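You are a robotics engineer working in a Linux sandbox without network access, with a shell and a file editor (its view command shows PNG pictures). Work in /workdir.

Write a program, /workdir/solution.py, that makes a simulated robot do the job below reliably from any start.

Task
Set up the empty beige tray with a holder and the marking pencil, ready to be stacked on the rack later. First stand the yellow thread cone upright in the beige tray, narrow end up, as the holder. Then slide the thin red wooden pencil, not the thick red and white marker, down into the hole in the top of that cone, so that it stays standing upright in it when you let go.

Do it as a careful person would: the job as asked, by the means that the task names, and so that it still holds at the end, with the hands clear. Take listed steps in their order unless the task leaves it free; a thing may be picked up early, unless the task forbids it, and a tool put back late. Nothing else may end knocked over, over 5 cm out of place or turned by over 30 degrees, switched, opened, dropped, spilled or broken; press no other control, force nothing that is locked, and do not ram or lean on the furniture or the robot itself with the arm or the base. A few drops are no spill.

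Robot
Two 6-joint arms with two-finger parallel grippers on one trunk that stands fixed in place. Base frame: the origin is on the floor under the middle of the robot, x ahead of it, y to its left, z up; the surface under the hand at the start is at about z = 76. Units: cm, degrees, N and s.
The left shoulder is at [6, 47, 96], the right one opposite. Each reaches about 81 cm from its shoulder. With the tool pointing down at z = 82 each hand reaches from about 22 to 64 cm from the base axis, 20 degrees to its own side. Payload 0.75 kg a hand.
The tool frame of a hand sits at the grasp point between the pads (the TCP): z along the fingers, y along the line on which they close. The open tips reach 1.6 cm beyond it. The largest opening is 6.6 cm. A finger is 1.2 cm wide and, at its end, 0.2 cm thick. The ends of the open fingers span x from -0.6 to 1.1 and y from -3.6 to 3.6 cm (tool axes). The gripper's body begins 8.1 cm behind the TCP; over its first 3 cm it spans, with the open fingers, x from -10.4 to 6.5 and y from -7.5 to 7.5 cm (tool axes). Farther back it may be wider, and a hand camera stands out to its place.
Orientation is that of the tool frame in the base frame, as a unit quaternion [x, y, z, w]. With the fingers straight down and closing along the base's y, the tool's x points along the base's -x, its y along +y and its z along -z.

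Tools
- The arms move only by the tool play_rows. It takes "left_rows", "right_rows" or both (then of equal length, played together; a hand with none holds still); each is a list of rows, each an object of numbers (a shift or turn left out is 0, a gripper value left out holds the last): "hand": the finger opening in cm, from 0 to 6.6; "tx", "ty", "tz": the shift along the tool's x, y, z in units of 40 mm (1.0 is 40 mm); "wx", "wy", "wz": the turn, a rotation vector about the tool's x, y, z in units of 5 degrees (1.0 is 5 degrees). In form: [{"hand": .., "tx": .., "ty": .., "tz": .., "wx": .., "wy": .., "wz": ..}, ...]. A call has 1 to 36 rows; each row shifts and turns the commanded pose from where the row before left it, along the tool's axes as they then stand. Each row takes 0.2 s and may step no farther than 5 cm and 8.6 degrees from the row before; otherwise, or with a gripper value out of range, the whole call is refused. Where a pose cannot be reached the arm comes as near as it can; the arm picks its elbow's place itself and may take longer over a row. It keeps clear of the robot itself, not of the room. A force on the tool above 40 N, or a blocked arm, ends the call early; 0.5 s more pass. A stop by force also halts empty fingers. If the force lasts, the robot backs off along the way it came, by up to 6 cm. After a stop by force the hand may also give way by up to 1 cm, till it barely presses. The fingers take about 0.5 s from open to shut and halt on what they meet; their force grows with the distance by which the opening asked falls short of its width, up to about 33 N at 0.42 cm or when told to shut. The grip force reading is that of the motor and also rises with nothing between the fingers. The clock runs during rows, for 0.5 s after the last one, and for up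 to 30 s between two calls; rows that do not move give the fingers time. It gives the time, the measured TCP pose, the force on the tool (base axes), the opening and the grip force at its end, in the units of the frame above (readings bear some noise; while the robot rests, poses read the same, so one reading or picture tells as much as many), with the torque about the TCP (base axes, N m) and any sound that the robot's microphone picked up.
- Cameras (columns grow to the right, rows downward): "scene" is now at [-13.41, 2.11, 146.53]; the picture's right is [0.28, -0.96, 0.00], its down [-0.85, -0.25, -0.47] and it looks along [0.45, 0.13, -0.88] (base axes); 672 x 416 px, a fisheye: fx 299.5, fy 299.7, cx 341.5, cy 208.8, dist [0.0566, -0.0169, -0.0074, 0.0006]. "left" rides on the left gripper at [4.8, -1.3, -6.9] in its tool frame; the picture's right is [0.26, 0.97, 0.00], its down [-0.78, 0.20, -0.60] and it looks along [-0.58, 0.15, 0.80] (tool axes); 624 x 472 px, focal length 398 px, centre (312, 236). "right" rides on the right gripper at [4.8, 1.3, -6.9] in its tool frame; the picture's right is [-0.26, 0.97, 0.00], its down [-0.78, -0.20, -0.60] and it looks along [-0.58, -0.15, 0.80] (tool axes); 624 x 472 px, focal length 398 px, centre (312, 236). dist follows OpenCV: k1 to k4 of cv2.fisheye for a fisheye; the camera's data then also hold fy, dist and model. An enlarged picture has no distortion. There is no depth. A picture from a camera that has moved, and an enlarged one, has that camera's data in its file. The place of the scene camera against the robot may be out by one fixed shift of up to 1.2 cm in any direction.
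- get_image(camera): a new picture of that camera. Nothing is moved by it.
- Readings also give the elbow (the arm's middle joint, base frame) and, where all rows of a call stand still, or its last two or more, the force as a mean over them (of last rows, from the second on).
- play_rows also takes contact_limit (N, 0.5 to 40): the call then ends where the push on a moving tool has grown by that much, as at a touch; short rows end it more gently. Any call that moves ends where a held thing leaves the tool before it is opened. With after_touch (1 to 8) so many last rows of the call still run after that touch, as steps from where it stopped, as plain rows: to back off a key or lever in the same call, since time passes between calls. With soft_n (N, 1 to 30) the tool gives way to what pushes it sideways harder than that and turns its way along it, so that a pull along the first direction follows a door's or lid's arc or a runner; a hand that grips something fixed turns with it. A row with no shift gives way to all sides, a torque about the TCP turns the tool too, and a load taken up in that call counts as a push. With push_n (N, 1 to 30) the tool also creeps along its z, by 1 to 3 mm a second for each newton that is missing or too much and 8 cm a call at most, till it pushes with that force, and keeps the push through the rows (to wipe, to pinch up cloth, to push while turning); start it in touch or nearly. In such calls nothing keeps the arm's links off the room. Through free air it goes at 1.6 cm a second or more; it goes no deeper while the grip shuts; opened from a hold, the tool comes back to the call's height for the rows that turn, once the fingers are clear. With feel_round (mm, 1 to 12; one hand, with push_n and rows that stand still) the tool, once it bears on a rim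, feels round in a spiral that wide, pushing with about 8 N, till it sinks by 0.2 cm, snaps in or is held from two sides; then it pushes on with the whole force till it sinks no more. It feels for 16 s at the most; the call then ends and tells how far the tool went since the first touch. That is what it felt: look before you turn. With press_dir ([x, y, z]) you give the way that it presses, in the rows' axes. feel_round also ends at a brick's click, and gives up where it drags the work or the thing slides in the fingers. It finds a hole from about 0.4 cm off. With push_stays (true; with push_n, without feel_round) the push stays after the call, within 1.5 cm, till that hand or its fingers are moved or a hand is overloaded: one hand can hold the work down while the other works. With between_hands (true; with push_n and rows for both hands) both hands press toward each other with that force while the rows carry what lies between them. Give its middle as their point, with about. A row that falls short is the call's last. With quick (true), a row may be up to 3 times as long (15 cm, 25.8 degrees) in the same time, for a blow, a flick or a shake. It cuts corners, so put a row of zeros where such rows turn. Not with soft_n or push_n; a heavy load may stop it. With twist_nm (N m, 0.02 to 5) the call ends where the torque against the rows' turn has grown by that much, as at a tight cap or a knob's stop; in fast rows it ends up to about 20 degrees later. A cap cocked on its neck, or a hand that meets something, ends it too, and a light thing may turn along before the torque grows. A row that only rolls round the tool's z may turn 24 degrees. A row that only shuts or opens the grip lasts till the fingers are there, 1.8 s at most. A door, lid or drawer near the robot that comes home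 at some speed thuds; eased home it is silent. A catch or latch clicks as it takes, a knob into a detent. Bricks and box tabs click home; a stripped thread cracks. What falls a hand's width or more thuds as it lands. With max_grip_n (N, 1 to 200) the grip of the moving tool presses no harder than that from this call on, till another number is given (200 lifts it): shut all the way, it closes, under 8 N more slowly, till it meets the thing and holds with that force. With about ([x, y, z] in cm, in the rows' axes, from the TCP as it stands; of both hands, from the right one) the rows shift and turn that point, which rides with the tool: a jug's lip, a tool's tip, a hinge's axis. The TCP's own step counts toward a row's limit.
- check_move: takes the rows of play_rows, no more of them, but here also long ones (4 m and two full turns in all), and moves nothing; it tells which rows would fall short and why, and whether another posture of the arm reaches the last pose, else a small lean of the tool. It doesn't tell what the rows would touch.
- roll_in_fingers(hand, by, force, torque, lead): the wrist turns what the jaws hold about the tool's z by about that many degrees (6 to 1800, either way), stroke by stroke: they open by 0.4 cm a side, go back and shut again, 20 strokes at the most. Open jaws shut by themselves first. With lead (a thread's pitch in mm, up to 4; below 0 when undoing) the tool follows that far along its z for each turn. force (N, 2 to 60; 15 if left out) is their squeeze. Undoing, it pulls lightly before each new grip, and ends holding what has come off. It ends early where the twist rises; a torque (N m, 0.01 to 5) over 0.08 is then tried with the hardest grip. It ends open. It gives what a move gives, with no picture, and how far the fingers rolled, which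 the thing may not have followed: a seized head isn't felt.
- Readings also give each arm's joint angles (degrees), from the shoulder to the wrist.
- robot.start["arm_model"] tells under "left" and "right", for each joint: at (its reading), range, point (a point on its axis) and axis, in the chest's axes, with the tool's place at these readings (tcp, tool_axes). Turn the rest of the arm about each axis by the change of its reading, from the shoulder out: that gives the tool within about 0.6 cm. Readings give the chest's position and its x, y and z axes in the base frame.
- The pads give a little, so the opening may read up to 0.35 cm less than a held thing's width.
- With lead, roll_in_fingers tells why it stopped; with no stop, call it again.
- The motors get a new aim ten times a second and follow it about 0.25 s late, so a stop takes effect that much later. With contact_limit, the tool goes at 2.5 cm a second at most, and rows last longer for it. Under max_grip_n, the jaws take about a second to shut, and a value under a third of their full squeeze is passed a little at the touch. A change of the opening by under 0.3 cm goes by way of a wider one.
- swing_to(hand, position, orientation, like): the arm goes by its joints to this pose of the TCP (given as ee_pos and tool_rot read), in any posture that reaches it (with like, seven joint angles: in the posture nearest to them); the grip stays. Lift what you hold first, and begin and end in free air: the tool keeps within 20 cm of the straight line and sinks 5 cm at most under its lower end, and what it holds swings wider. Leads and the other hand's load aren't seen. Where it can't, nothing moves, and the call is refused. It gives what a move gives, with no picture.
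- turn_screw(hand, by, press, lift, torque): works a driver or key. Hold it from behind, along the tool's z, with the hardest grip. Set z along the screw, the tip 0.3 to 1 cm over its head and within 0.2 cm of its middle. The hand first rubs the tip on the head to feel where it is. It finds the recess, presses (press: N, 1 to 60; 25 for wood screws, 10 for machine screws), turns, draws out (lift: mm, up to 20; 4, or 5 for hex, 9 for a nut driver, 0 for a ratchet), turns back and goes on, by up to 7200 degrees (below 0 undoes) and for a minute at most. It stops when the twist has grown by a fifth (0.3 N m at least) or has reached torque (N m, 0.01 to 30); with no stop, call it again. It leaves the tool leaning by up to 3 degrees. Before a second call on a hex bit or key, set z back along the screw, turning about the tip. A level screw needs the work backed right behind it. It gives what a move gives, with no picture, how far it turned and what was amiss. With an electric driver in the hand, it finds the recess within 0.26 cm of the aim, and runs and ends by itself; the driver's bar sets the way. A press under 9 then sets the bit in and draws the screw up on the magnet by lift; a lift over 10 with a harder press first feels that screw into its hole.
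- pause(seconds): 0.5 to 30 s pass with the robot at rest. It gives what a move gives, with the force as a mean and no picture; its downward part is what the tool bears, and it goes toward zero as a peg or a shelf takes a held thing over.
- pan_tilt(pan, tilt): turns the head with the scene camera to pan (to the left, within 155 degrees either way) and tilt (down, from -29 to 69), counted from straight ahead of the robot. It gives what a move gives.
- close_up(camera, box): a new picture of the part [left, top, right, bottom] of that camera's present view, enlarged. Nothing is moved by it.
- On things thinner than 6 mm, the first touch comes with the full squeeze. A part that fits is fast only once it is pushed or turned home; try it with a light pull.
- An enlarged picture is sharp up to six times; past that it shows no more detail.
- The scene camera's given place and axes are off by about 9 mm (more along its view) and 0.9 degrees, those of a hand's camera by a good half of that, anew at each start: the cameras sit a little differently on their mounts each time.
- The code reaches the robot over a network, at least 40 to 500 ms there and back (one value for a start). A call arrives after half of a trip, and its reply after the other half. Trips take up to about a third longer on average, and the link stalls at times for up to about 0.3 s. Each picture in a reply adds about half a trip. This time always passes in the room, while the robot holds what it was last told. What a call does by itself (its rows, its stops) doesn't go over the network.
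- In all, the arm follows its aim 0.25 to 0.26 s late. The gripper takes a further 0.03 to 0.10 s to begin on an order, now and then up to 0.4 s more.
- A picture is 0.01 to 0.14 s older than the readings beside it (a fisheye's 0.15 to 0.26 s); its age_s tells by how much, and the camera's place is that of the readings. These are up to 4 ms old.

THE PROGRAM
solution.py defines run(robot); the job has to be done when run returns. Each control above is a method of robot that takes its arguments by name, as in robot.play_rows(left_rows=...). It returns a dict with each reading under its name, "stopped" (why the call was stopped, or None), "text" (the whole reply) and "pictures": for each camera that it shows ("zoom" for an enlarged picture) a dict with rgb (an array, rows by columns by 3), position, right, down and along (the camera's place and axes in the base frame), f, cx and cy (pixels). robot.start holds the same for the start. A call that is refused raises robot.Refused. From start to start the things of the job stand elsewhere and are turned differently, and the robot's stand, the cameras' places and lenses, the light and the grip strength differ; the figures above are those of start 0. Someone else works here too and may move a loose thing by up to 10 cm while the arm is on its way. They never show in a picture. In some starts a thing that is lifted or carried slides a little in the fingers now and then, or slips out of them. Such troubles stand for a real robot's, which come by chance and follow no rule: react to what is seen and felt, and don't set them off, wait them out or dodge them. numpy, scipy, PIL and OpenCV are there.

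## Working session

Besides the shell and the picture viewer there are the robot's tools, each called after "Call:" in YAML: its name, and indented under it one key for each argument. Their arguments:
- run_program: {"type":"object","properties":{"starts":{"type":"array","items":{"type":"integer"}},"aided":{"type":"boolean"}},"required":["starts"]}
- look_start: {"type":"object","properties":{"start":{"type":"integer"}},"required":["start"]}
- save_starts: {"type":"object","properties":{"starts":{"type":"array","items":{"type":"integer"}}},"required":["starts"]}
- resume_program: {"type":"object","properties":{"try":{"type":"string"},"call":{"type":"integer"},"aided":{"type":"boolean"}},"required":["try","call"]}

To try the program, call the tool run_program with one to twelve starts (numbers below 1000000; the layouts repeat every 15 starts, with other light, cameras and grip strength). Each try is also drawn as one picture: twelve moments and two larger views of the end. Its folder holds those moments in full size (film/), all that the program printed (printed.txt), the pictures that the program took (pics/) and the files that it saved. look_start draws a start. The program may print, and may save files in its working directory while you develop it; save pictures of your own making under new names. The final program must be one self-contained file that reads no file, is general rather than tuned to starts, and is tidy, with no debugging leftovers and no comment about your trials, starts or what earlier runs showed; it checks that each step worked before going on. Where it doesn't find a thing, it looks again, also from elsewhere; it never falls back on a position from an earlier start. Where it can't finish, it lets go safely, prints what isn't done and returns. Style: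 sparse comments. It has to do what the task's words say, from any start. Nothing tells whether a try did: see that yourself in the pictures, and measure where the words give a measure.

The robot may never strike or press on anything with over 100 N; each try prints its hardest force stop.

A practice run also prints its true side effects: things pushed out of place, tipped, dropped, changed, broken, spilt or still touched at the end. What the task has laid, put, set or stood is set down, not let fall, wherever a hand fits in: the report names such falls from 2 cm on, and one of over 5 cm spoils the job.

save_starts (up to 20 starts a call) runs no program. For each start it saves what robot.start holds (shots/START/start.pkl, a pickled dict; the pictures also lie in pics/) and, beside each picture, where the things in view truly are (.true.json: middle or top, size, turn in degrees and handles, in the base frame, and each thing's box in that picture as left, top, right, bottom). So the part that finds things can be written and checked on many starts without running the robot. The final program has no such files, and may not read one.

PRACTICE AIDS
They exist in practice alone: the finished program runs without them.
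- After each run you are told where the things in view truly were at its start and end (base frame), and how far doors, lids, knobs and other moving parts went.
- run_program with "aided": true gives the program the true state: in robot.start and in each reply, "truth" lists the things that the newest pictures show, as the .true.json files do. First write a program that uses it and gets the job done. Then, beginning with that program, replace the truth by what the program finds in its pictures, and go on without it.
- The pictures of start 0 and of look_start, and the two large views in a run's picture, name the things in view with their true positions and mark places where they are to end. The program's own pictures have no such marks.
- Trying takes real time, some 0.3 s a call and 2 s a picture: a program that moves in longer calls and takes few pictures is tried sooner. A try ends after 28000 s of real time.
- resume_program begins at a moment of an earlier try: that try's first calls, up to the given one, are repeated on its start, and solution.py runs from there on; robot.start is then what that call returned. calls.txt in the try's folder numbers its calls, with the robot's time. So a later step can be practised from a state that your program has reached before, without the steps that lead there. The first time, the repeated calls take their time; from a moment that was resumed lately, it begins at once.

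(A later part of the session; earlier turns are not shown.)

Call:
run_program:
  starts: [15,17,18,21,22,24,26,29,19,28]
  aided: true

```text
start 15: the program ran to its end; ended at 377 s after 207 calls; force stops 0; side effects: none; picture: runs/028_start15/film.png
truly, at the start (base frame, cm): thread cone middle [47.5, -7.7, 81.8], turned -63.0 degrees; button tray middle [39.9, 9.8, 77.0], turned 114.0 degrees; pencil middle [51.4, -14.0, 76.4], turned -1.0 degrees; lamp button middle [66.1, -24.5, 79.7], slid to -0.0 (shut 0.0, open 0.2); marker pen middle [42.5, -47.8, 76.9], turned 90.0 degrees; gooseneck lamp middle [64.5, -24.5, 77.7], turned 90.0 degrees; lamp gooseneck middle [72.8, -25.7, 92.3], turned to 0.2 degrees (shut 0.0, open -30.0); pocket piece middle [61.5, -3.0, 76.0]; table drawer middle [47.7, 11.0, 66.2], slid to 0.0 (shut 0.0, open 22.0)
truly, at the end (base frame, cm): thread cone middle [41.0, 10.1, 82.2], turned -50.0 degrees; button tray middle [39.9, 9.8, 77.0], turned 114.0 degrees; pencil middle [41.1, 10.1, 85.0], turned -170.0 degrees; marker pen middle [42.5, -47.8, 76.9], turned 90.0 degrees; thread cone middle [63.0, 44.0, 88.2], turned 90.0 degrees
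truly, parts that move: lamp button slides from 0 (shut) to 2 (open) mm: -0 at the start, -0 to -0 on the way, -0 at the end; lamp gooseneck turns from 0 (shut) to -30 (open) degrees: 0.2 at the start, 0.2 to 0.2 on the way, 0.2 at the end; table drawer slides from 0 (shut) to 220 (open) mm: 0 at the start, 0 to 0 on the way, 0 at the end; presser foot lifter turns from 0 (shut) to 70 (open) degrees: -0 at the start, -0 to -0 on the way, -0 at the end
Setback: the pencil is not where the hand expected it
Setback: the right arm was stopped: the held thing left the tool
Done: the cone stands in the tray and the pencil stands in the cone.

start 17: the program ran to its end; ended at 171 s after 114 calls; force stops 0; side effects: none; picture: runs/028_start17/film.png
truly, at the start (base frame, cm): thread cone middle [34.8, -1.6, 81.8], turned 99.0 degrees; button tray middle [40.2, 10.8, 77.0], turned -177.0 degrees; pencil middle [33.2, -23.3, 76.4], turned -121.0 degrees; pocket piece middle [56.5, -18.0, 76.0]; marker pen middle [37.5, -45.7, 76.9], turned 90.0 degrees; test swatch middle [56.0, 13.0, 76.0]; thread cone middle [58.0, 29.0, 88.2], turned 90.0 degrees; pocket facing middle [56.5, -2.0, 76.0]; table drawer middle [42.7, -4.0, 66.2], slid to 0.0 (shut 0.0, open 22.0)
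truly, at the end (base frame, cm): thread cone middle [40.9, 10.0, 82.2], turned 95.0 degrees; button tray middle [40.2, 10.8, 77.0], turned -177.0 degrees; pencil middle [41.1, 10.0, 85.0], turned 155.0 degrees; marker pen middle [37.5, -45.7, 76.9], turned 90.0 degrees; thread cone middle [58.0, 29.0, 88.2], turned 90.0 degrees; pattern weight middle [56.0, -55.0, 78.2], turned 90.0 degrees
truly, parts that move: table drawer slides from 0 (shut) to 220 (open) mm: 0 at the start, 0 to 0 on the way, 0 at the end; lamp gooseneck turns from 0 (shut) to -30 (open) degrees: 0.2 at the start, 0.2 to 0.2 on the way, 0.2 at the end
Setback: the cone is not where the hand expected it
Setback: the right arm was stopped: the held thing left the tool
Done: the cone stands in the tray and the pencil stands in the cone.

start 18: the program ran to its end; ended at 177 s after 101 calls; force stops 0; side effects: none; picture: runs/028_start18/film.png
truly, at the start (base frame, cm): thread cone middle [42.1, -3.7, 81.8], turned 64.0 degrees; button tray middle [46.4, 15.5, 77.0], turned -141.0 degrees; pencil middle [52.0, -20.4, 76.4], turned -155.0 degrees; marker pen middle [44.5, -42.0, 76.9], turned 90.0 degrees
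truly, at the end (base frame, cm): thread cone middle [46.6, 15.9, 82.2], turned 69.0 degrees; button tray middle [46.5, 15.6, 77.0], turned -141.0 degrees; pencil middle [46.7, 16.1, 85.0], turned -103.0 degrees; marker pen middle [44.5, -42.0, 76.9], turned 90.0 degrees
truly, parts that move: table drawer slides from 0 (shut) to 220 (open) mm: 0 at the start, 0 to 0 on the way, 0 at the end; lamp button slides from 0 (shut) to 2 (open) mm: -0 at the start, -0 to -0 on the way, -0 at the end; lamp gooseneck turns from 0 (shut) to -30 (open) degrees: 0.2 at the start, 0.2 to 0.2 on the way, 0.2 at the end; presser foot lifter turns from 0 (shut) to 70 (open) degrees: -0 at the start, -0 to -0 on the way, -0 at the end; presser foot slides from -1 (shut) to 11 (open) mm: 0.1 at the start, 0.1 to 0.1 on the way, 0.1 at the end; needle bar slides from 0 (shut) to 31 (open) mm: 0 at the start, 0 to 0 on the way, 0 at the end
Setback: the right arm was stopped: the held thing left the tool
Done: the cone stands in the tray and the pencil stands in the cone.

start 21: the program ran to its end; ended at 248 s after 168 calls; force stops 0; side effects: none; picture: runs/028_start21/film.png
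truly, at the start (base frame, cm): thread cone middle [31.7, -12.2, 81.8], turned 38.0 degrees; button tray middle [33.3, 9.7, 77.0], turned 37.0 degrees; pencil middle [36.3, -40.6, 76.4], turned 171.0 degrees; test swatch middle [51.0, 8.0, 76.0]; thread cone middle [53.0, 24.0, 88.2], turned 90.0 degrees; pocket facing middle [51.5, -7.0, 76.0]; pocket piece middle [51.5, -23.0, 76.0]; lamp gooseneck middle [62.8, -45.7, 92.3], turned to 0.2 degrees (shut 0.0, open -30.0); marker pen middle [32.5, -52.7, 76.9], turned 90.0 degrees; lamp button middle [56.1, -44.5, 79.7], slid to -0.0 (shut 0.0, open 0.2); gooseneck lamp middle [54.5, -44.5, 77.7], turned 90.0 degrees
truly, at the end (base frame, cm): thread cone middle [32.8, 9.7, 82.2], turned 40.0 degrees; button tray middle [33.3, 9.7, 77.0], turned 37.0 degrees; pencil middle [32.7, 9.5, 85.0], turned 99.0 degrees; marker pen middle [32.5, -52.7, 76.9], turned 90.0 degrees; lamp gooseneck middle [62.8, -45.7, 92.3], turned to 0.2 degrees (shut 0.0, open -30.0); pattern weight middle [51.0, -60.0, 78.2], turned 90.0 degrees; lamp button middle [56.1, -44.5, 79.7], slid to -0.0 (shut 0.0, open 0.2); gooseneck lamp middle [54.5, -44.5, 77.7], turned 90.0 degrees; thread cone middle [53.0, 24.0, 88.2], turned 90.0 degrees
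truly, parts that move: lamp gooseneck turns from 0 (shut) to -30 (open) degrees: 0.2 at the start, 0.2 to 0.2 on the way, 0.2 at the end; lamp button slides from 0 (shut) to 2 (open) mm: -0 at the start, -0 to -0 on the way, -0 at the end; presser foot lifter turns from 0 (shut) to 70 (open) degrees: -0 at the start, -0 to -0 on the way, -0 at the end; presser foot slides from -1 (shut) to 11 (open) mm: 0.1 at the start, 0.1 to 0.1 on the way, 0.1 at the end; needle bar slides from 0 (shut) to 31 (open) mm: 0 at the start, 0 to 0 on the way, 0 at the end; lamp head turns from 0 (shut) to 40 (open) degrees: 0 at the start, 0 to 0 on the way, 0 at the end
Setback: the cone has been moved
Setback: the right arm was stopped: the held thing left the tool
Done: the cone stands in the tray and the pencil stands in the cone.

start 22: the program ran to its end; ended at 168 s after 118 calls; force stops 0; side effects: none; picture: runs/028_start22/film.png
truly, at the start (base frame, cm): thread cone middle [40.5, -5.2, 81.8], turned 18.0 degrees; button tray middle [41.9, 14.3, 77.0], turned 88.0 degrees; pencil middle [50.1, -31.8, 76.4], turned 178.0 degrees; thread cone middle [63.0, 24.0, 88.2], turned 90.0 degrees; test swatch middle [61.0, 8.0, 76.0]
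truly, at the end (base frame, cm): thread cone middle [41.9, 14.4, 82.2], turned 30.0 degrees; button tray middle [41.9, 14.4, 77.0], turned 88.0 degrees; pencil middle [41.8, 14.5, 85.0], turned 129.0 degrees; marker pen middle [42.5, -48.3, 76.9], turned 90.0 degrees
truly, parts that move: table drawer slides from 0 (shut) to 220 (open) mm: 0 at the start, 0 to 0 on the way, 0 at the end; lamp gooseneck turns from 0 (shut) to -30 (open) degrees: 0.2 at the start, 0.2 to 0.2 on the way, 0.2 at the end; presser foot lifter turns from 0 (shut) to 70 (open) degrees: -0 at the start, -0 to -0 on the way, -0 at the end; lamp head turns from 0 (shut) to 40 (open) degrees: 0 at the start, 0 to 0 on the way, 0 at the end; lamp button slides from 0 (shut) to 2 (open) mm: -0 at the start, -0 to -0 on the way, -0 at the end; presser foot slides from -1 (shut) to 11 (open) mm: 0.1 at the start, 0.1 to 0.1 on the way, 0.1 at the end
Setback: the cone is not where the hand expected it
Setback: the right arm was stopped: the held thing left the tool
Done: the cone stands in the tray and the pencil stands in the cone.

start 24: the program ran to its end; ended at 314 s after 181 calls; force stops 0; side effects: none; picture: runs/028_start24/film.png
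truly, at the start (base frame, cm): thread cone middle [44.3, -9.9, 81.8], turned -150.0 degrees; button tray middle [37.8, 11.0, 77.0], turned -83.0 degrees; pencil middle [46.7, -34.1, 76.4], turned 69.0 degrees; test swatch middle [56.0, 13.0, 76.0]; pocket facing middle [56.5, -2.0, 76.0]; thread cone middle [58.0, 29.0, 88.2], turned 90.0 degrees; table drawer middle [42.7, -4.0, 66.2], slid to 0.0 (shut 0.0, open 22.0)
truly, at the end (base frame, cm): thread cone middle [38.3, 11.5, 82.2], turned -146.0 degrees; button tray middle [37.8, 11.0, 77.0], turned -83.0 degrees; pencil middle [38.2, 11.3, 85.0], turned 114.0 degrees; marker pen middle [37.5, -47.6, 76.9], turned 90.0 degrees; thread cone middle [58.0, 29.0, 88.2], turned 90.0 degrees
truly, parts that move: table drawer slides from 0 (shut) to 220 (open) mm: 0 at the start, 0 to 0 on the way, 0 at the end; lamp button slides from 0 (shut) to 2 (open) mm: -0 at the start, -0 to -0 on the way, -0 at the end; lamp gooseneck turns from 0 (shut) to -30 (open) degrees: 0.2 at the start, 0.2 to 0.2 on the way, 0.2 at the end; presser foot lifter turns from 0 (shut) to 70 (open) degrees: -0 at the start, -0 to -0 on the way, -0 at the end; lamp head turns from 0 (shut) to 40 (open) degrees: 0 at the start, 0 to 0 on the way, 0 at the end
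Setback: the cone is not where the hand expected it
Setback: the right arm was stopped: the held thing left the tool
Done: the cone stands in the tray and the pencil stands in the cone.

start 26: the program ran to its end; ended at 276 s after 160 calls; force stops 0; side effects: none; picture: runs/028_start26/film.png
truly, at the start (base frame, cm): thread cone middle [44.0, -9.4, 81.8], turned 74.0 degrees; button tray middle [34.4, 6.8, 77.0], turned -177.0 degrees; pencil middle [32.9, -34.3, 76.4], turned -167.0 degrees; test swatch middle [56.0, 13.0, 76.0]; thread cone middle [58.0, 29.0, 88.2], turned 90.0 degrees; pocket facing middle [56.5, -2.0, 76.0]; table drawer middle [42.7, -4.0, 66.2], slid to 0.0 (shut 0.0, open 22.0)
truly, at the end (base frame, cm): thread cone middle [34.1, 7.3, 82.2], turned 89.0 degrees; button tray middle [34.4, 6.8, 77.0], turned -177.0 degrees; pencil middle [34.1, 7.4, 85.0], turned -164.0 degrees; marker pen middle [37.5, -46.7, 76.9], turned 90.0 degrees; thread cone middle [58.0, 29.0, 88.2], turned 90.0 degrees; pattern weight middle [56.0, -55.0, 78.2], turned 90.0 degrees
truly, parts that move: table drawer slides from 0 (shut) to 220 (open) mm: 0 at the start, 0 to 0 on the way, 0 at the end; lamp button slides from 0 (shut) to 2 (open) mm: -0 at the start, -0 to -0 on the way, -0 at the end; lamp gooseneck turns from 0 (shut) to -30 (open) degrees: 0.2 at the start, 0.2 to 0.2 on the way, 0.2 at the end; presser foot lifter turns from 0 (shut) to 70 (open) degrees: -0 at the start, -0 to -0 on the way, -0 at the end; handwheel turns from 0 (shut) to 360 (open) degrees: 0 at the start, 0 to 0 on the way, 0 at the end
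Setback: the right arm was stopped: the held thing left the tool
Done: the cone stands in the tray and the pencil stands in the cone.

start 29: the program ran to its end; ended at 250 s after 160 calls; force stops 0; side effects: none; picture: runs/028_start29/film.png
truly, at the start (base frame, cm): thread cone middle [41.7, -8.1, 81.8], turned -70.0 degrees; button tray middle [36.1, 14.5, 77.0], turned -168.0 degrees; pencil middle [45.3, -21.1, 76.4], turned -61.0 degrees; lamp gooseneck middle [67.8, -30.7, 92.3], turned to 0.2 degrees (shut 0.0, open -30.0); pocket piece middle [56.5, -8.0, 76.0]; pocket facing middle [56.5, 8.0, 76.0]; lamp button middle [61.1, -29.5, 79.7], slid to -0.0 (shut 0.0, open 0.2); gooseneck lamp middle [59.5, -29.5, 77.7], turned 90.0 degrees; marker pen middle [37.5, -46.8, 76.9], turned 90.0 degrees
truly, at the end (base frame, cm): thread cone middle [36.6, 14.4, 82.2], turned -52.0 degrees; button tray middle [36.3, 14.5, 77.0], turned -166.0 degrees; pencil middle [36.5, 14.6, 85.0], turned -38.0 degrees; marker pen middle [37.5, -46.8, 76.9], turned 90.0 degrees; thread cone middle [58.0, 39.0, 88.2], turned 90.0 degrees; pattern weight middle [56.0, -45.0, 78.2], turned 90.0 degrees
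truly, parts that move: lamp gooseneck turns from 0 (shut) to -30 (open) degrees: 0.2 at the start, 0.2 to 0.2 on the way, 0.2 at the end; lamp button slides from 0 (shut) to 2 (open) mm: -0 at the start, -0 to -0 on the way, -0 at the end; table drawer slides from 0 (shut) to 220 (open) mm: 0 at the start, 0 to 0 on the way, 0 at the end; presser foot lifter turns from 0 (shut) to 70 (open) degrees: -0 at the start, -0 to -0 on the way, -0 at the end
Setback: the right arm was stopped: the held thing left the tool
Done: the cone stands in the tray and the pencil stands in the cone.

start 19: the program ran to its end; ended at 251 s after 169 calls; force stops 0; side effects: none; picture: runs/028_start19/film.png
truly, at the start (base frame, cm): thread cone middle [40.0, -21.8, 81.8], turned -114.0 degrees; button tray middle [34.3, -2.8, 77.0], turned 140.0 degrees; pencil middle [43.2, -33.6, 76.4], turned 151.0 degrees; thread cone middle [58.0, 24.0, 88.2], turned 90.0 degrees; marker pen middle [37.5, -61.3, 76.9], turned 90.0 degrees; full bobbin middle [70.3, 40.0, 76.8], turned 90.0 degrees
truly, at the end (base frame, cm): thread cone middle [35.0, -2.5, 82.2], turned -105.0 degrees; button tray middle [34.3, -2.8, 77.0], turned 140.0 degrees; pencil middle [35.0, -2.8, 85.0], turned -66.0 degrees; marker pen middle [37.5, -61.3, 76.9], turned 90.0 degrees; lamp gooseneck middle [67.8, -45.7, 92.3], turned to 0.2 degrees (shut 0.0, open -30.0)
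truly, parts that move: lamp gooseneck turns from 0 (shut) to -30 (open) degrees: 0.2 at the start, 0.2 to 0.2 on the way, 0.2 at the end; table drawer slides from 0 (shut) to 220 (open) mm: 0 at the start, 0 to 0 on the way, 0 at the end; lamp button slides from 0 (shut) to 2 (open) mm: -0 at the start, -0 to -0 on the way, -0 at the end; presser foot lifter turns from 0 (shut) to 70 (open) degrees: -0 at the start, -0 to -0 on the way, -0 at the end; presser foot slides from -1 (shut) to 11 (open) mm: 0.1 at the start, 0.1 to 0.1 on the way, 0.1 at the end; needle bar slides from 0 (shut) to 31 (open) mm: 0 at the start, 0 to 0 on the way, 0 at the end; lamp head turns from 0 (shut) to 40 (open) degrees: 0 at the start, 0 to 0 on the way, 0 at the end
Setback: the cone is not where the hand expected it
Setback: the right arm was stopped: the held thing left the tool
Done: the cone stands in the tray and the pencil stands in the cone.

start 28: the program ran to its end; ended at 199 s after 111 calls; force stops 0; side effects: none; picture: runs/028_start28/film.png
truly, at the start (base frame, cm): thread cone middle [34.5, -22.0, 81.8], turned 33.0 degrees; button tray middle [38.8, -0.8, 77.0], turned -2.0 degrees; pencil middle [39.6, -43.5, 76.4], turned 93.0 degrees; thread cone middle [58.0, 29.0, 88.2], turned 90.0 degrees; flat screwdriver middle [63.8, 35.0, 77.2], turned 92.0 degrees; full bobbin middle [70.3, 45.0, 76.8], turned 90.0 degrees; empty bobbin middle [70.3, 41.8, 76.8], turned 90.0 degrees; bobbin tray middle [72.0, 45.0, 76.8], turned 94.0 degrees; empty bobbin middle [73.7, 48.2, 76.8], turned 90.0 degrees; full bobbin middle [73.7, 45.0, 76.8], turned 90.0 degrees; full bobbin middle [73.7, 41.8, 76.8], turned 90.0 degrees
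truly, at the end (base frame, cm): thread cone middle [39.2, 0.5, 82.2], turned 31.0 degrees; button tray middle [38.8, -0.8, 77.0], turned -2.0 degrees; pencil middle [39.3, 0.6, 84.9], turned 77.0 degrees; marker pen middle [37.5, -69.2, 76.9], turned 90.0 degrees; thread cone middle [58.0, 29.0, 88.2], turned 90.0 degrees; pattern weight middle [56.0, -55.0, 78.2], turned 90.0 degrees
truly, parts that move: lamp button slides from 0 (shut) to 2 (open) mm: -0 at the start, -0 to -0 on the way, -0 at the end; lamp gooseneck turns from 0 (shut) to -30 (open) degrees: 0.2 at the start, 0.2 to 0.2 on the way, 0.2 at the end; table drawer slides from 0 (shut) to 220 (open) mm: 0 at the start, 0 to 0 on the way, 0 at the end; presser foot lifter turns from 0 (shut) to 70 (open) degrees: -0 at the start, -0 to -0 on the way, -0 at the end
Setback: the cone is not where the hand expected it
Setback: the right arm was stopped: the held thing left the tool
Done: the cone stands in the tray and the pencil stands in the cone.
```

```bash
cd /workdir && for s in 15 19 21 24 26 29; do echo "== $s"; sed -n '/INJECT now/,$p' runs/028_start$s/log.txt | grep -E "take_pencil\(|take_cone\(|lay_pencil\(|lower_pencil|PRINT" | sed 's/  */ /g' | cut -c1-90 | tr '\n' ';'; echo; sed -n '/INJECT now/,$p' runs/028_start$s/log.txt | grep "T pencil" | sed -n 1,2p; done; grep -c SHORT runs/028_*/log.txt runs/027_*/log.txt | sed 's/runs.//; s/.log.txt//' | tr '\n' ' '
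```

```text
== 15
116 210.4 PRINT Setback: the right arm was stopped: the held thing left the tool;117 211.9 lay_pencil();150 281.0 take_pencil(Grasp(right,h14.2,side[ 0. 0. -1.],p90,f0,roll-42));172 322.7 lower_pencil(left);197 355.7 lower_pencil -> True;207 373.7 PRINT Done: the cone stands in the tray and the pencil stands in the cone.;
114 206.8       T pencil ([40.9, 10.6, 98.5], -24.0, 91)
115 208.7       T pencil ([40.5, 10.7, 96.4], -11.0, 94)
== 19
 98 134.6 PRINT Setback: the right arm was stopped: the held thing left the tool;118 169.5 take_pencil(Grasp(right,h14.2,side[ 0. 0. -1.],p90,f0,roll-186));137 210.9 lower_pencil(left);160 234.0 lower_pencil -> True;169 249.8 PRINT Done: the cone stands in the tray and the pencil stands in the cone.;
 97 133.2       T pencil ([33.7, -6.7, 95.3], 61.0, 121)
 98 134.6       T pencil ([34.2, -6.9, 95.3], 68.0, 120)
== 21
 94 136.9 PRINT Setback: the right arm was stopped: the held thing left the tool;117 170.0 take_pencil(Grasp(left,h14.2,side[ 0. 0. -1.],p90,f0,roll-93));140 209.8 lower_pencil(right);160 231.2 lower_pencil -> True;168 246.8 PRINT Done: the cone stands in the tray and the pencil stands in the cone.;
 93 135.5       T pencil ([39.4, 23.6, 77.7], -114.0, 17)
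131 185.5       T pencil ([39.1, 23.7, 77.8], -112.0, 39)
== 24
 97 169.2 PRINT Setback: the right arm was stopped: the held thing left the tool; 98 170.6 lay_pencil();128 230.2 take_pencil(Grasp(right,h14.2,side[ 0. 0. -1.],p90,f0,roll-39));149 268.6 lower_pencil(left);171 294.1 lower_pencil -> True;181 311.8 PRINT Done: the cone stands in the tray and the pencil stands in the cone.;
 95 165.8       T pencil ([38.3, 11.4, 98.9], 170.0, 89)
 96 167.6       T pencil ([38.6, 11.4, 96.4], 174.0, 88)
== 26
 90 149.1 PRINT Setback: the right arm was stopped: the held thing left the tool;112 186.6 take_pencil(Grasp(left,h14.2,side[ 0. 0. -1.],p90,f0,roll-91));132 228.7 lower_pencil(right);152 256.2 lower_pencil -> True;160 272.7 PRINT Done: the cone stands in the tray and the pencil stands in the cone.;
 88 145.8       T pencil ([34.9, 7.0, 100.0], -168.0, 88)
 89 147.6       T pencil ([41.5, 16.2, 77.9], -127.0, 10)
== 29
 87 131.0 PRINT Setback: the right arm was stopped: the held thing left the tool;107 163.4 take_pencil(Grasp(left,h11.5,side[ 0. 0. -1.],p105,f0,roll99));128 207.2 lower_pencil(right);150 230.4 lower_pencil -> True;160 247.8 PRINT Done: the cone stands in the tray and the pencil stands in the cone.;
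 86 129.5       T pencil ([31.0, 15.3, 77.7], 29.0, 113)
118 179.9       T pencil ([31.2, 15.1, 77.8], 29.0, 116)
028_start15:0 028_start17:1 028_start18:1 028_start19:0 028_start21:0 028_start22:1 028_start24:0 028_start26:1 028_start28:0 028_start29:0 027_start0:1 027_start10:0 027_start12:0 027_start13:0 027_start2:0 027_start3:1 027_start5:0 027_start6:1 027_start7:1 027_start9:0 
```

View /workdir/runs/028_start29/film.png

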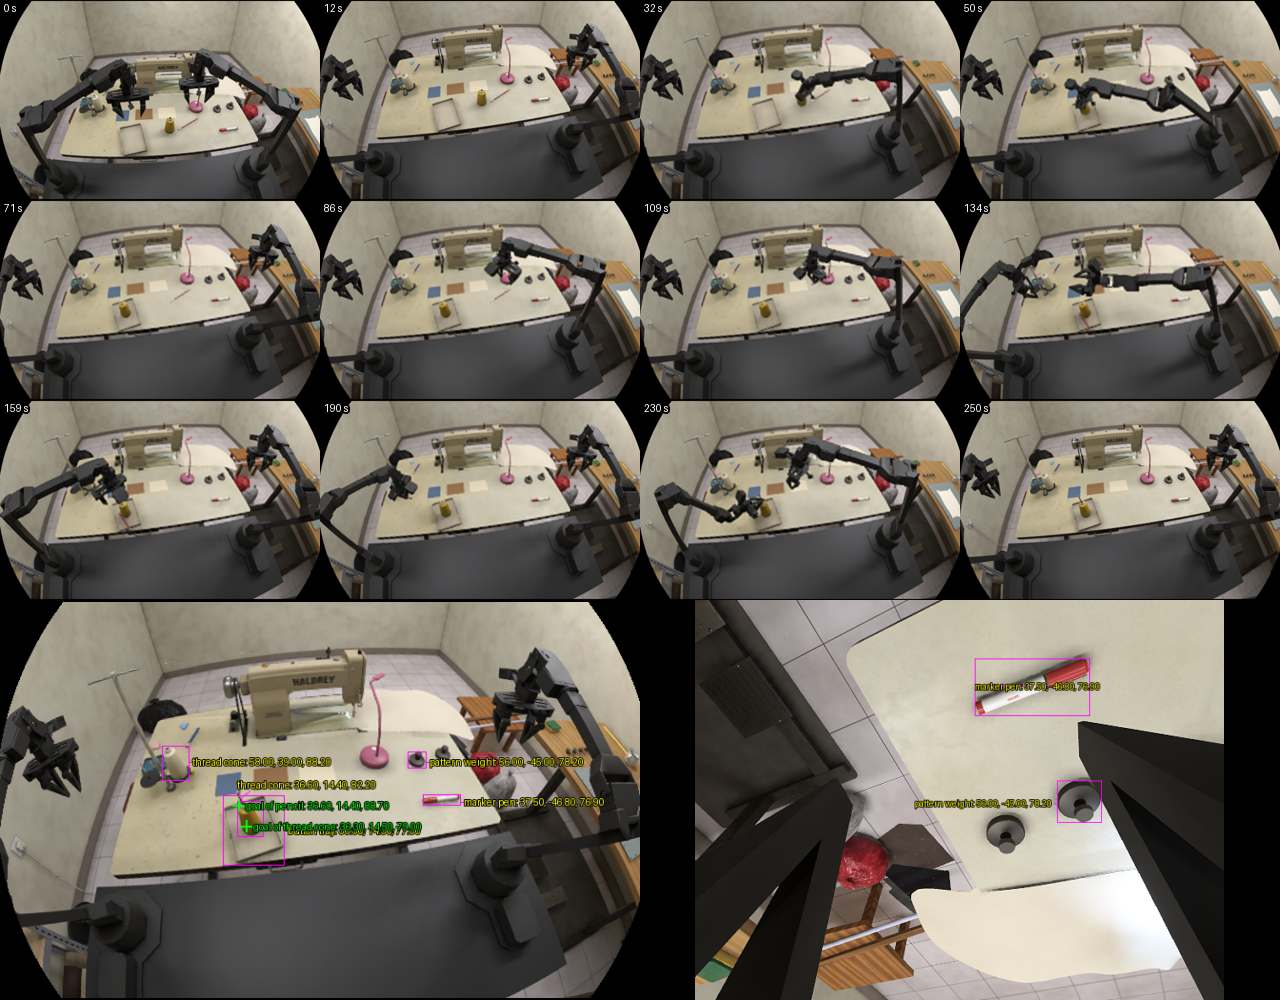

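```bash
cd /workdir && cat build && ./build final && wc -l solution.py && awk 'length>120{print FILENAME": "FNR": "length}' solution.py; python3 -m pyflakes solution.py 2>&1 | head; sed -n 1,330p solution.py
```

```text
#!/bin/bash
cd /workdir/dev; if [ "$1" = final ]; then cat p1_geom.py p2_see.py p3_arm.py p4_job.py > ../solution.py; else cat p1_geom.py p2_see.py p3_arm.py p4_job.py harness.py $1 > ../solution.py; fi; cd ..; python3 -m py_compile solution.py && wc -l solution.py
1346 solution.py
1346 solution.py
python3.13: No module named pyflakes
"""Stands the yellow thread cone in the beige tray, then slides the red pencil into its hole."""
from contextlib import suppress
from copy import copy
from dataclasses import dataclass
from functools import cached_property
from itertools import islice, product

import cv2
import numpy as np
from scipy import ndimage, optimize
from scipy.spatial.transform import Rotation

TABLE = 76.0
FAR_LIMIT = 72.0
UP = np.array([0.0, 0.0, 1.0])

CONE_HEIGHT = 11.6
CONE_PROFILE = [(1.2, 3.1), (10.05, 2.19), (10.34, 1.67)]  # height and radius of the thread
PENCIL_LENGTH = 17.2
TRAY_HALF = np.array([10.0, 7.0])
TRAY_FLOOR = 0.4
TRAY_RIM = 2.0

OPEN = 6.6
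PENCIL_OPENING = 2.6
TRAVEL_HEIGHT = 100.0
CARRY_GAP = 3.8
ATTEMPTS = 16


class Setback(Exception):
    """A step went wrong; the job goes on from a new look at the table."""


def unit(v):
    v = np.asarray(v, float)
    return v / np.maximum(np.linalg.norm(v, axis=-1, keepdims=True), 1e-12)


def norm(v):
    return float(np.linalg.norm(v))


def flat(v):
    return np.array([v[0], v[1], 0.0])


def apart(points, place):
    """Distance as seen from above."""
    return np.linalg.norm((points - place)[..., :2], axis=-1)


def at_height(v, z):
    return np.array([v[0], v[1], z])


def heading(degrees):
    return np.array([np.cos(np.radians(degrees)), np.sin(np.radians(degrees)), 0.0])


def azimuth(v):
    return float(np.degrees(np.arctan2(v[1], v[0])))


def wrap(degrees):
    return (degrees + 180.0) % 360.0 - 180.0


def angle(a, b):
    return float(np.degrees(np.arccos(np.clip(unit(a) @ unit(b), -1, 1))))


def turn(vector):
    return Rotation.from_rotvec(vector, degrees=True).as_matrix()


def turn_vector(R):
    return Rotation.from_matrix(R).as_rotvec(degrees=True)


def turn_onto(a, b):
    return turn(unit(np.cross(a, b)) * angle(a, b))


def euler(order, angles):
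    return Rotation.from_euler(order, angles, degrees=True).as_matrix()


def frame(z, x):
    z = unit(z)
    x = unit(x - z * (x @ z))
    return np.column_stack([x, np.cross(z, x), z])


@dataclass
class Rod:
    """The cone or the pencil: the end that belongs down, and the way to its other end."""
    foot: np.ndarray
    axis: np.ndarray

    def at(self, height):
        return self.foot + np.multiply.outer(height, self.axis)

    @property
    def tilt(self):
        return angle(self.axis, UP)

    def seen_from(self, p, R):
        return Rod((self.foot - p) @ R, self.axis @ R)

    def carried_to(self, p, R):
        return Rod(p + R @ self.foot, R @ self.axis)

    def centred(self):
        """A rod in the tool's frame, put midway between the pads."""
        return Rod(self.foot * [1, 0, 1], unit(self.axis * [1, 0, 1]))


@dataclass
class Tray:
    centre: np.ndarray
    yaw: float

    def inside(self, points):
        """How far points lie within the rim, seen from above."""
        local = (points - self.centre) @ euler("Z", self.yaw)
        return np.min(TRAY_HALF - np.abs(local[..., :2]), axis=-1)


class View:
    """A picture with its camera."""

    def __init__(self, picture, table_colour=1.0):
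        self.rgb = (picture["rgb"] / table_colour).astype(np.float32)
        self.p = np.array(picture["position"], float)
        axes = np.column_stack([picture["right"], picture["down"], picture["along"]])
        self.R = Rotation.from_matrix(axes).as_matrix()
        self.f = np.array([picture["f"], picture.get("fy", picture["f"])], float)
        self.c = np.array([picture["cx"], picture["cy"]], float)
        self.fisheye = picture["dist"] if picture.get("model") == "fisheye" else None
        self.size = np.array(self.rgb.shape[1::-1])

    @cached_property
    def tint(self):
        """Per pixel: redness, yellowness and brightness, all relative to the table."""
        c = cv2.GaussianBlur(self.rgb, (0, 0), 0.8)
        log = np.log(c + 0.03)
        return np.dstack([log[..., 0] - log[..., 1], log[..., 1] - log[..., 2], c.max(-1)])

    def project(self, points):
        q = (np.asarray(points, float) - self.p) @ self.R
        if self.fisheye is None:
            return q[..., :2] / np.maximum(q[..., 2:], 0.1) * self.f + self.c
        r = np.maximum(np.linalg.norm(q[..., :2], axis=-1, keepdims=True), 1e-9)
        t = np.arctan2(r, q[..., 2:])
        t = t * (1 + sum(k * t ** (2 * i + 2) for i, k in enumerate(self.fisheye)))
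        return q[..., :2] / r * t * self.f + self.c

    def ray(self, pixels):
        m = (np.asarray(pixels, float) - self.c) / self.f
        return unit(np.concatenate([m, np.ones(m.shape[:-1] + (1,))], -1) @ self.R.T)

    def hit(self, pixels, z):
        d = self.ray(pixels)
        return self.p + d * (z - self.p[2]) / np.minimum(d[..., 2:], -1e-3)

    def scale(self, point):
        """Pixels per cm at a point."""
        return self.f[0] / max((point - self.p) @ self.R[:, 2], 1.0)

    def shows(self, pixels, margin=0):
        return np.all((pixels >= margin) & (pixels <= self.size - 1 - margin), axis=-1)

    def sample(self, pixels, image=None):
        pixels = np.asarray(pixels, np.float32)
        grid = pixels if pixels.ndim == 3 else pixels.reshape(1, -1, 2)
        out = cv2.remap(self.rgb if image is None else image, grid, None, cv2.INTER_LINEAR,
                        borderMode=cv2.BORDER_REPLICATE)
        return out if pixels.ndim == 3 else out[0]

    def tint_at(self, points):
        """The tint at places in the room; black where the picture does not show them."""
        pixels = self.project(points)
        return self.sample(pixels, self.tint) * self.shows(pixels)[..., None]

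    def aligned(self, seen, known):
        """This view, with its camera moved so that a cone seen in it is where it is known to be."""
        view, Q = copy(self), turn_onto(seen.axis, known.axis)
        view.R, view.p = Q @ self.R, known.at(CONE_HEIGHT) + Q @ (self.p - seen.at(CONE_HEIGHT))
        return view

    def along_ray(self, point, z):
        return self.p + (point - self.p) * (z - self.p[2]) / (point[2] - self.p[2])


def table_grid(x_range, y_range, step, z):
    xs, ys = np.arange(*x_range, step), np.arange(*y_range, step)
    return np.stack(np.meshgrid(xs, ys, [z], indexing="ij"), -1)[:, :, 0]


def table_colour(view):
    pixels = view.project(table_grid((36, 56), (-50, 45), 1.0, TABLE).reshape(-1, 3))
    colours = view.sample(pixels[view.shows(pixels)])
    total = colours.sum(1)
    return np.median(colours[total > 0.7 * np.percentile(total, 75)], axis=0)


def is_yellow(tint):
    """The thread's colour; dark pixels must be yellower, as the black fingers reflect it."""
    red, yellow, bright = np.moveaxis(tint, -1, 0)
    return (yellow > np.maximum(0.9 - 1.1 * bright, 0.35)) & (red > -0.1) & (red < 0.36) & (bright > 0.1)


def yellow_outlines(view):
    """Edge points of the yellow patches in a picture, the largest patch first."""
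    mask = cv2.morphologyEx(is_yellow(view.tint).astype(np.uint8), cv2.MORPH_OPEN, np.ones((3, 3), np.uint8))
    smooth = cv2.GaussianBlur(mask.astype(np.float32), (0, 0), 2.0)
    slope = np.dstack(np.gradient(smooth)[::-1])
    contours = cv2.findContours(mask, cv2.RETR_EXTERNAL, cv2.CHAIN_APPROX_NONE)[0]
    outlines = []
    for contour in sorted(contours, key=cv2.contourArea, reverse=True)[:4]:
        points = contour[::max(1, len(contour) // 220), 0].astype(float)
        points = points[view.shows(points, 6)]
        if cv2.contourArea(contour) < 150 or len(points) < 30:
            continue
        out = -unit(view.sample(points, slope))
        steps = np.arange(-3.5, 4.6, 0.5)
        across = view.sample(points[:, None] + steps[:, None] * out[:, None])
        change = across[:, :1] - across[:, -1:]
        share = ((across - across[:, -1:]) * change).sum(-1) / ((change**2).sum(-1) + 1e-6)
        edge = steps[0] - 0.25 + 0.5 * np.clip(share, 0, 1).sum(1)
        contrast = np.clip(np.linalg.norm(change[:, 0], axis=1) / 0.12 - 0.5, 0.01, 1)
        weight = contrast * np.where(across[:, -1].max(-1) > 0.3, 1.0, 0.3)
        outlines.append((points + edge[:, None] * out, weight, cv2.contourArea(contour)))
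    return outlines


def cone_hull(view, cone):
    t = np.linspace(0, 2 * np.pi, 48, endpoint=False)
    ring = np.column_stack([np.cos(t), np.sin(t)]) @ frame(cone.axis, view.p - cone.foot)[:, :2].T
    pixels = view.project(np.vstack([cone.at(h) + r * ring for h, r in CONE_PROFILE]))
    return pixels[cv2.convexHull(pixels.astype(np.float32), returnPoints=False)[:, 0]]


def fit_cone(view, outline, guess, place_slack, tilt_slack):
    """The cone whose outline fits the edge points best, and the share of them that it explains."""
    points, weight, _ = outline
    axes = frame(guess.axis, view.p - guess.foot)

    def cone(x):
        axis = unit(axes @ [x[3], x[4], 1.0])
        return Rod(guess.at(6.0) + x[:3] - 6.0 * axis, axis)

    def outside(x):
        hull = cone_hull(view, cone(x))
        normal = unit((np.roll(hull, -1, 0) - hull) @ [[0, -1], [1, 0]])
        return (points @ normal.T - (hull * normal).sum(1)).max(1)

    x = np.zeros(5)
    stiffness = 3.0 / np.array([*place_slack, *np.radians([tilt_slack] * 2)])
    fine = max(0.8, 0.03 * view.scale(guess.at(6.0)))
    for tolerance in (30 * fine, 5 * fine, fine):
        def misfit(x):
            e = outside(x) / tolerance
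            return np.r_[weight * np.sign(e) * np.sqrt(np.log1p(e * e)), x * stiffness * fine / tolerance]
        x = optimize.least_squares(misfit, x, x_scale=[1, 1, 1, 0.2, 0.2], max_nfev=25, ftol=1e-4).x
    return cone(x), float(np.average(np.abs(outside(x)) < 1.5 * fine, weights=weight))


def cone_cover(view, cone):
    """The share of the cone's outline, as far as no hand hides it, that is yellow."""
    mask = np.zeros(view.rgb.shape[:2], np.uint8)
    cv2.fillConvexPoly(mask, np.clip(cone_hull(view, cone), -5000, 5000).astype(np.int32), 1)
    tint = view.tint[mask > 0]
    return is_yellow(tint).sum() / max(1, np.sum(is_yellow(tint) | (tint[:, 2] > 0.4)))


def track_cone(view, guess, tilt_slack=4.0):
    """The cone near where it is expected, or None."""
    best, least = None, 1.25
    for outline, slide in product(yellow_outlines(view)[:1], (0, -3, -6, 3)):
        cone, share = fit_cone(view, outline, Rod(guess.at(slide), guess.axis), [4.0] * 3, tilt_slack)
        cover = cone_cover(view, cone)
        if share > 0.5 and cover > 0.7 and share + cover > least:
            best, least = cone, share + cover + 0.03
            if cover > 0.88:
                break
    return best


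def underside(cone):
    """The height of the cone's lowest point."""
    return min(cone.at(h)[2] - r * norm(cone.axis[:2]) for h, r in [(0.0, 3.1), CONE_PROFILE[1]])


def find_cone(view):
    """The cone standing, leaning or lying anywhere on the table, or None."""
    for outline in yellow_outlines(view):
        middle = outline[0].mean(0)
        place = view.hit(middle, TABLE + 5.6)
        if not (10 < place[0] < 80 and abs(place[1]) < 75 and outline[2] > 10 * view.scale(place)**2):
            continue
        cone, share = fit_cone(view, outline, Rod(at_height(place, TABLE), UP), [4, 4, 1.5], 3.0)
        if share < 0.68 or cone.tilt > 8:
            place = view.hit(middle, TABLE + 3.0)
            fits = [fit_cone(view, outline, Rod(place - 5.6 * heading(yaw), heading(yaw)), [4, 4, 1.5], 25.0)
                    for yaw in range(0, 360, 45)]
            cone, share = max([(cone, share + 0.08), *fits], key=lambda fit: fit[1])
        if share > 0.5 and cone_cover(view, cone) > 0.7:
            middle = view.along_ray(cone.at(5.6), cone.at(5.6)[2] + TABLE + 0.2 - underside(cone))
            axis = UP if cone.tilt < 6 else cone.axis
            return Rod(middle - 5.6 * axis, axis)
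    return None


def turned_grids(centre, half, step, yaws):
    """Square grids on a level plane; the first index runs along the yaw."""
    s = np.arange(-half, half, step)
    for yaw in yaws:
        yield yaw, centre + s[:, None, None] * heading(yaw) + s[None, :, None] * heading(yaw + 90)


def either_side(image, reach, axis):
    return np.roll(image, reach, axis), np.roll(image, -reach, axis)


def find_tray(view, centre, half, yaws=range(0, 180, 3)):
    """The rectangle of the tray's shaded walls, and how clearly it shows."""
    step = 0.25
    best = (None, 0.0)
```

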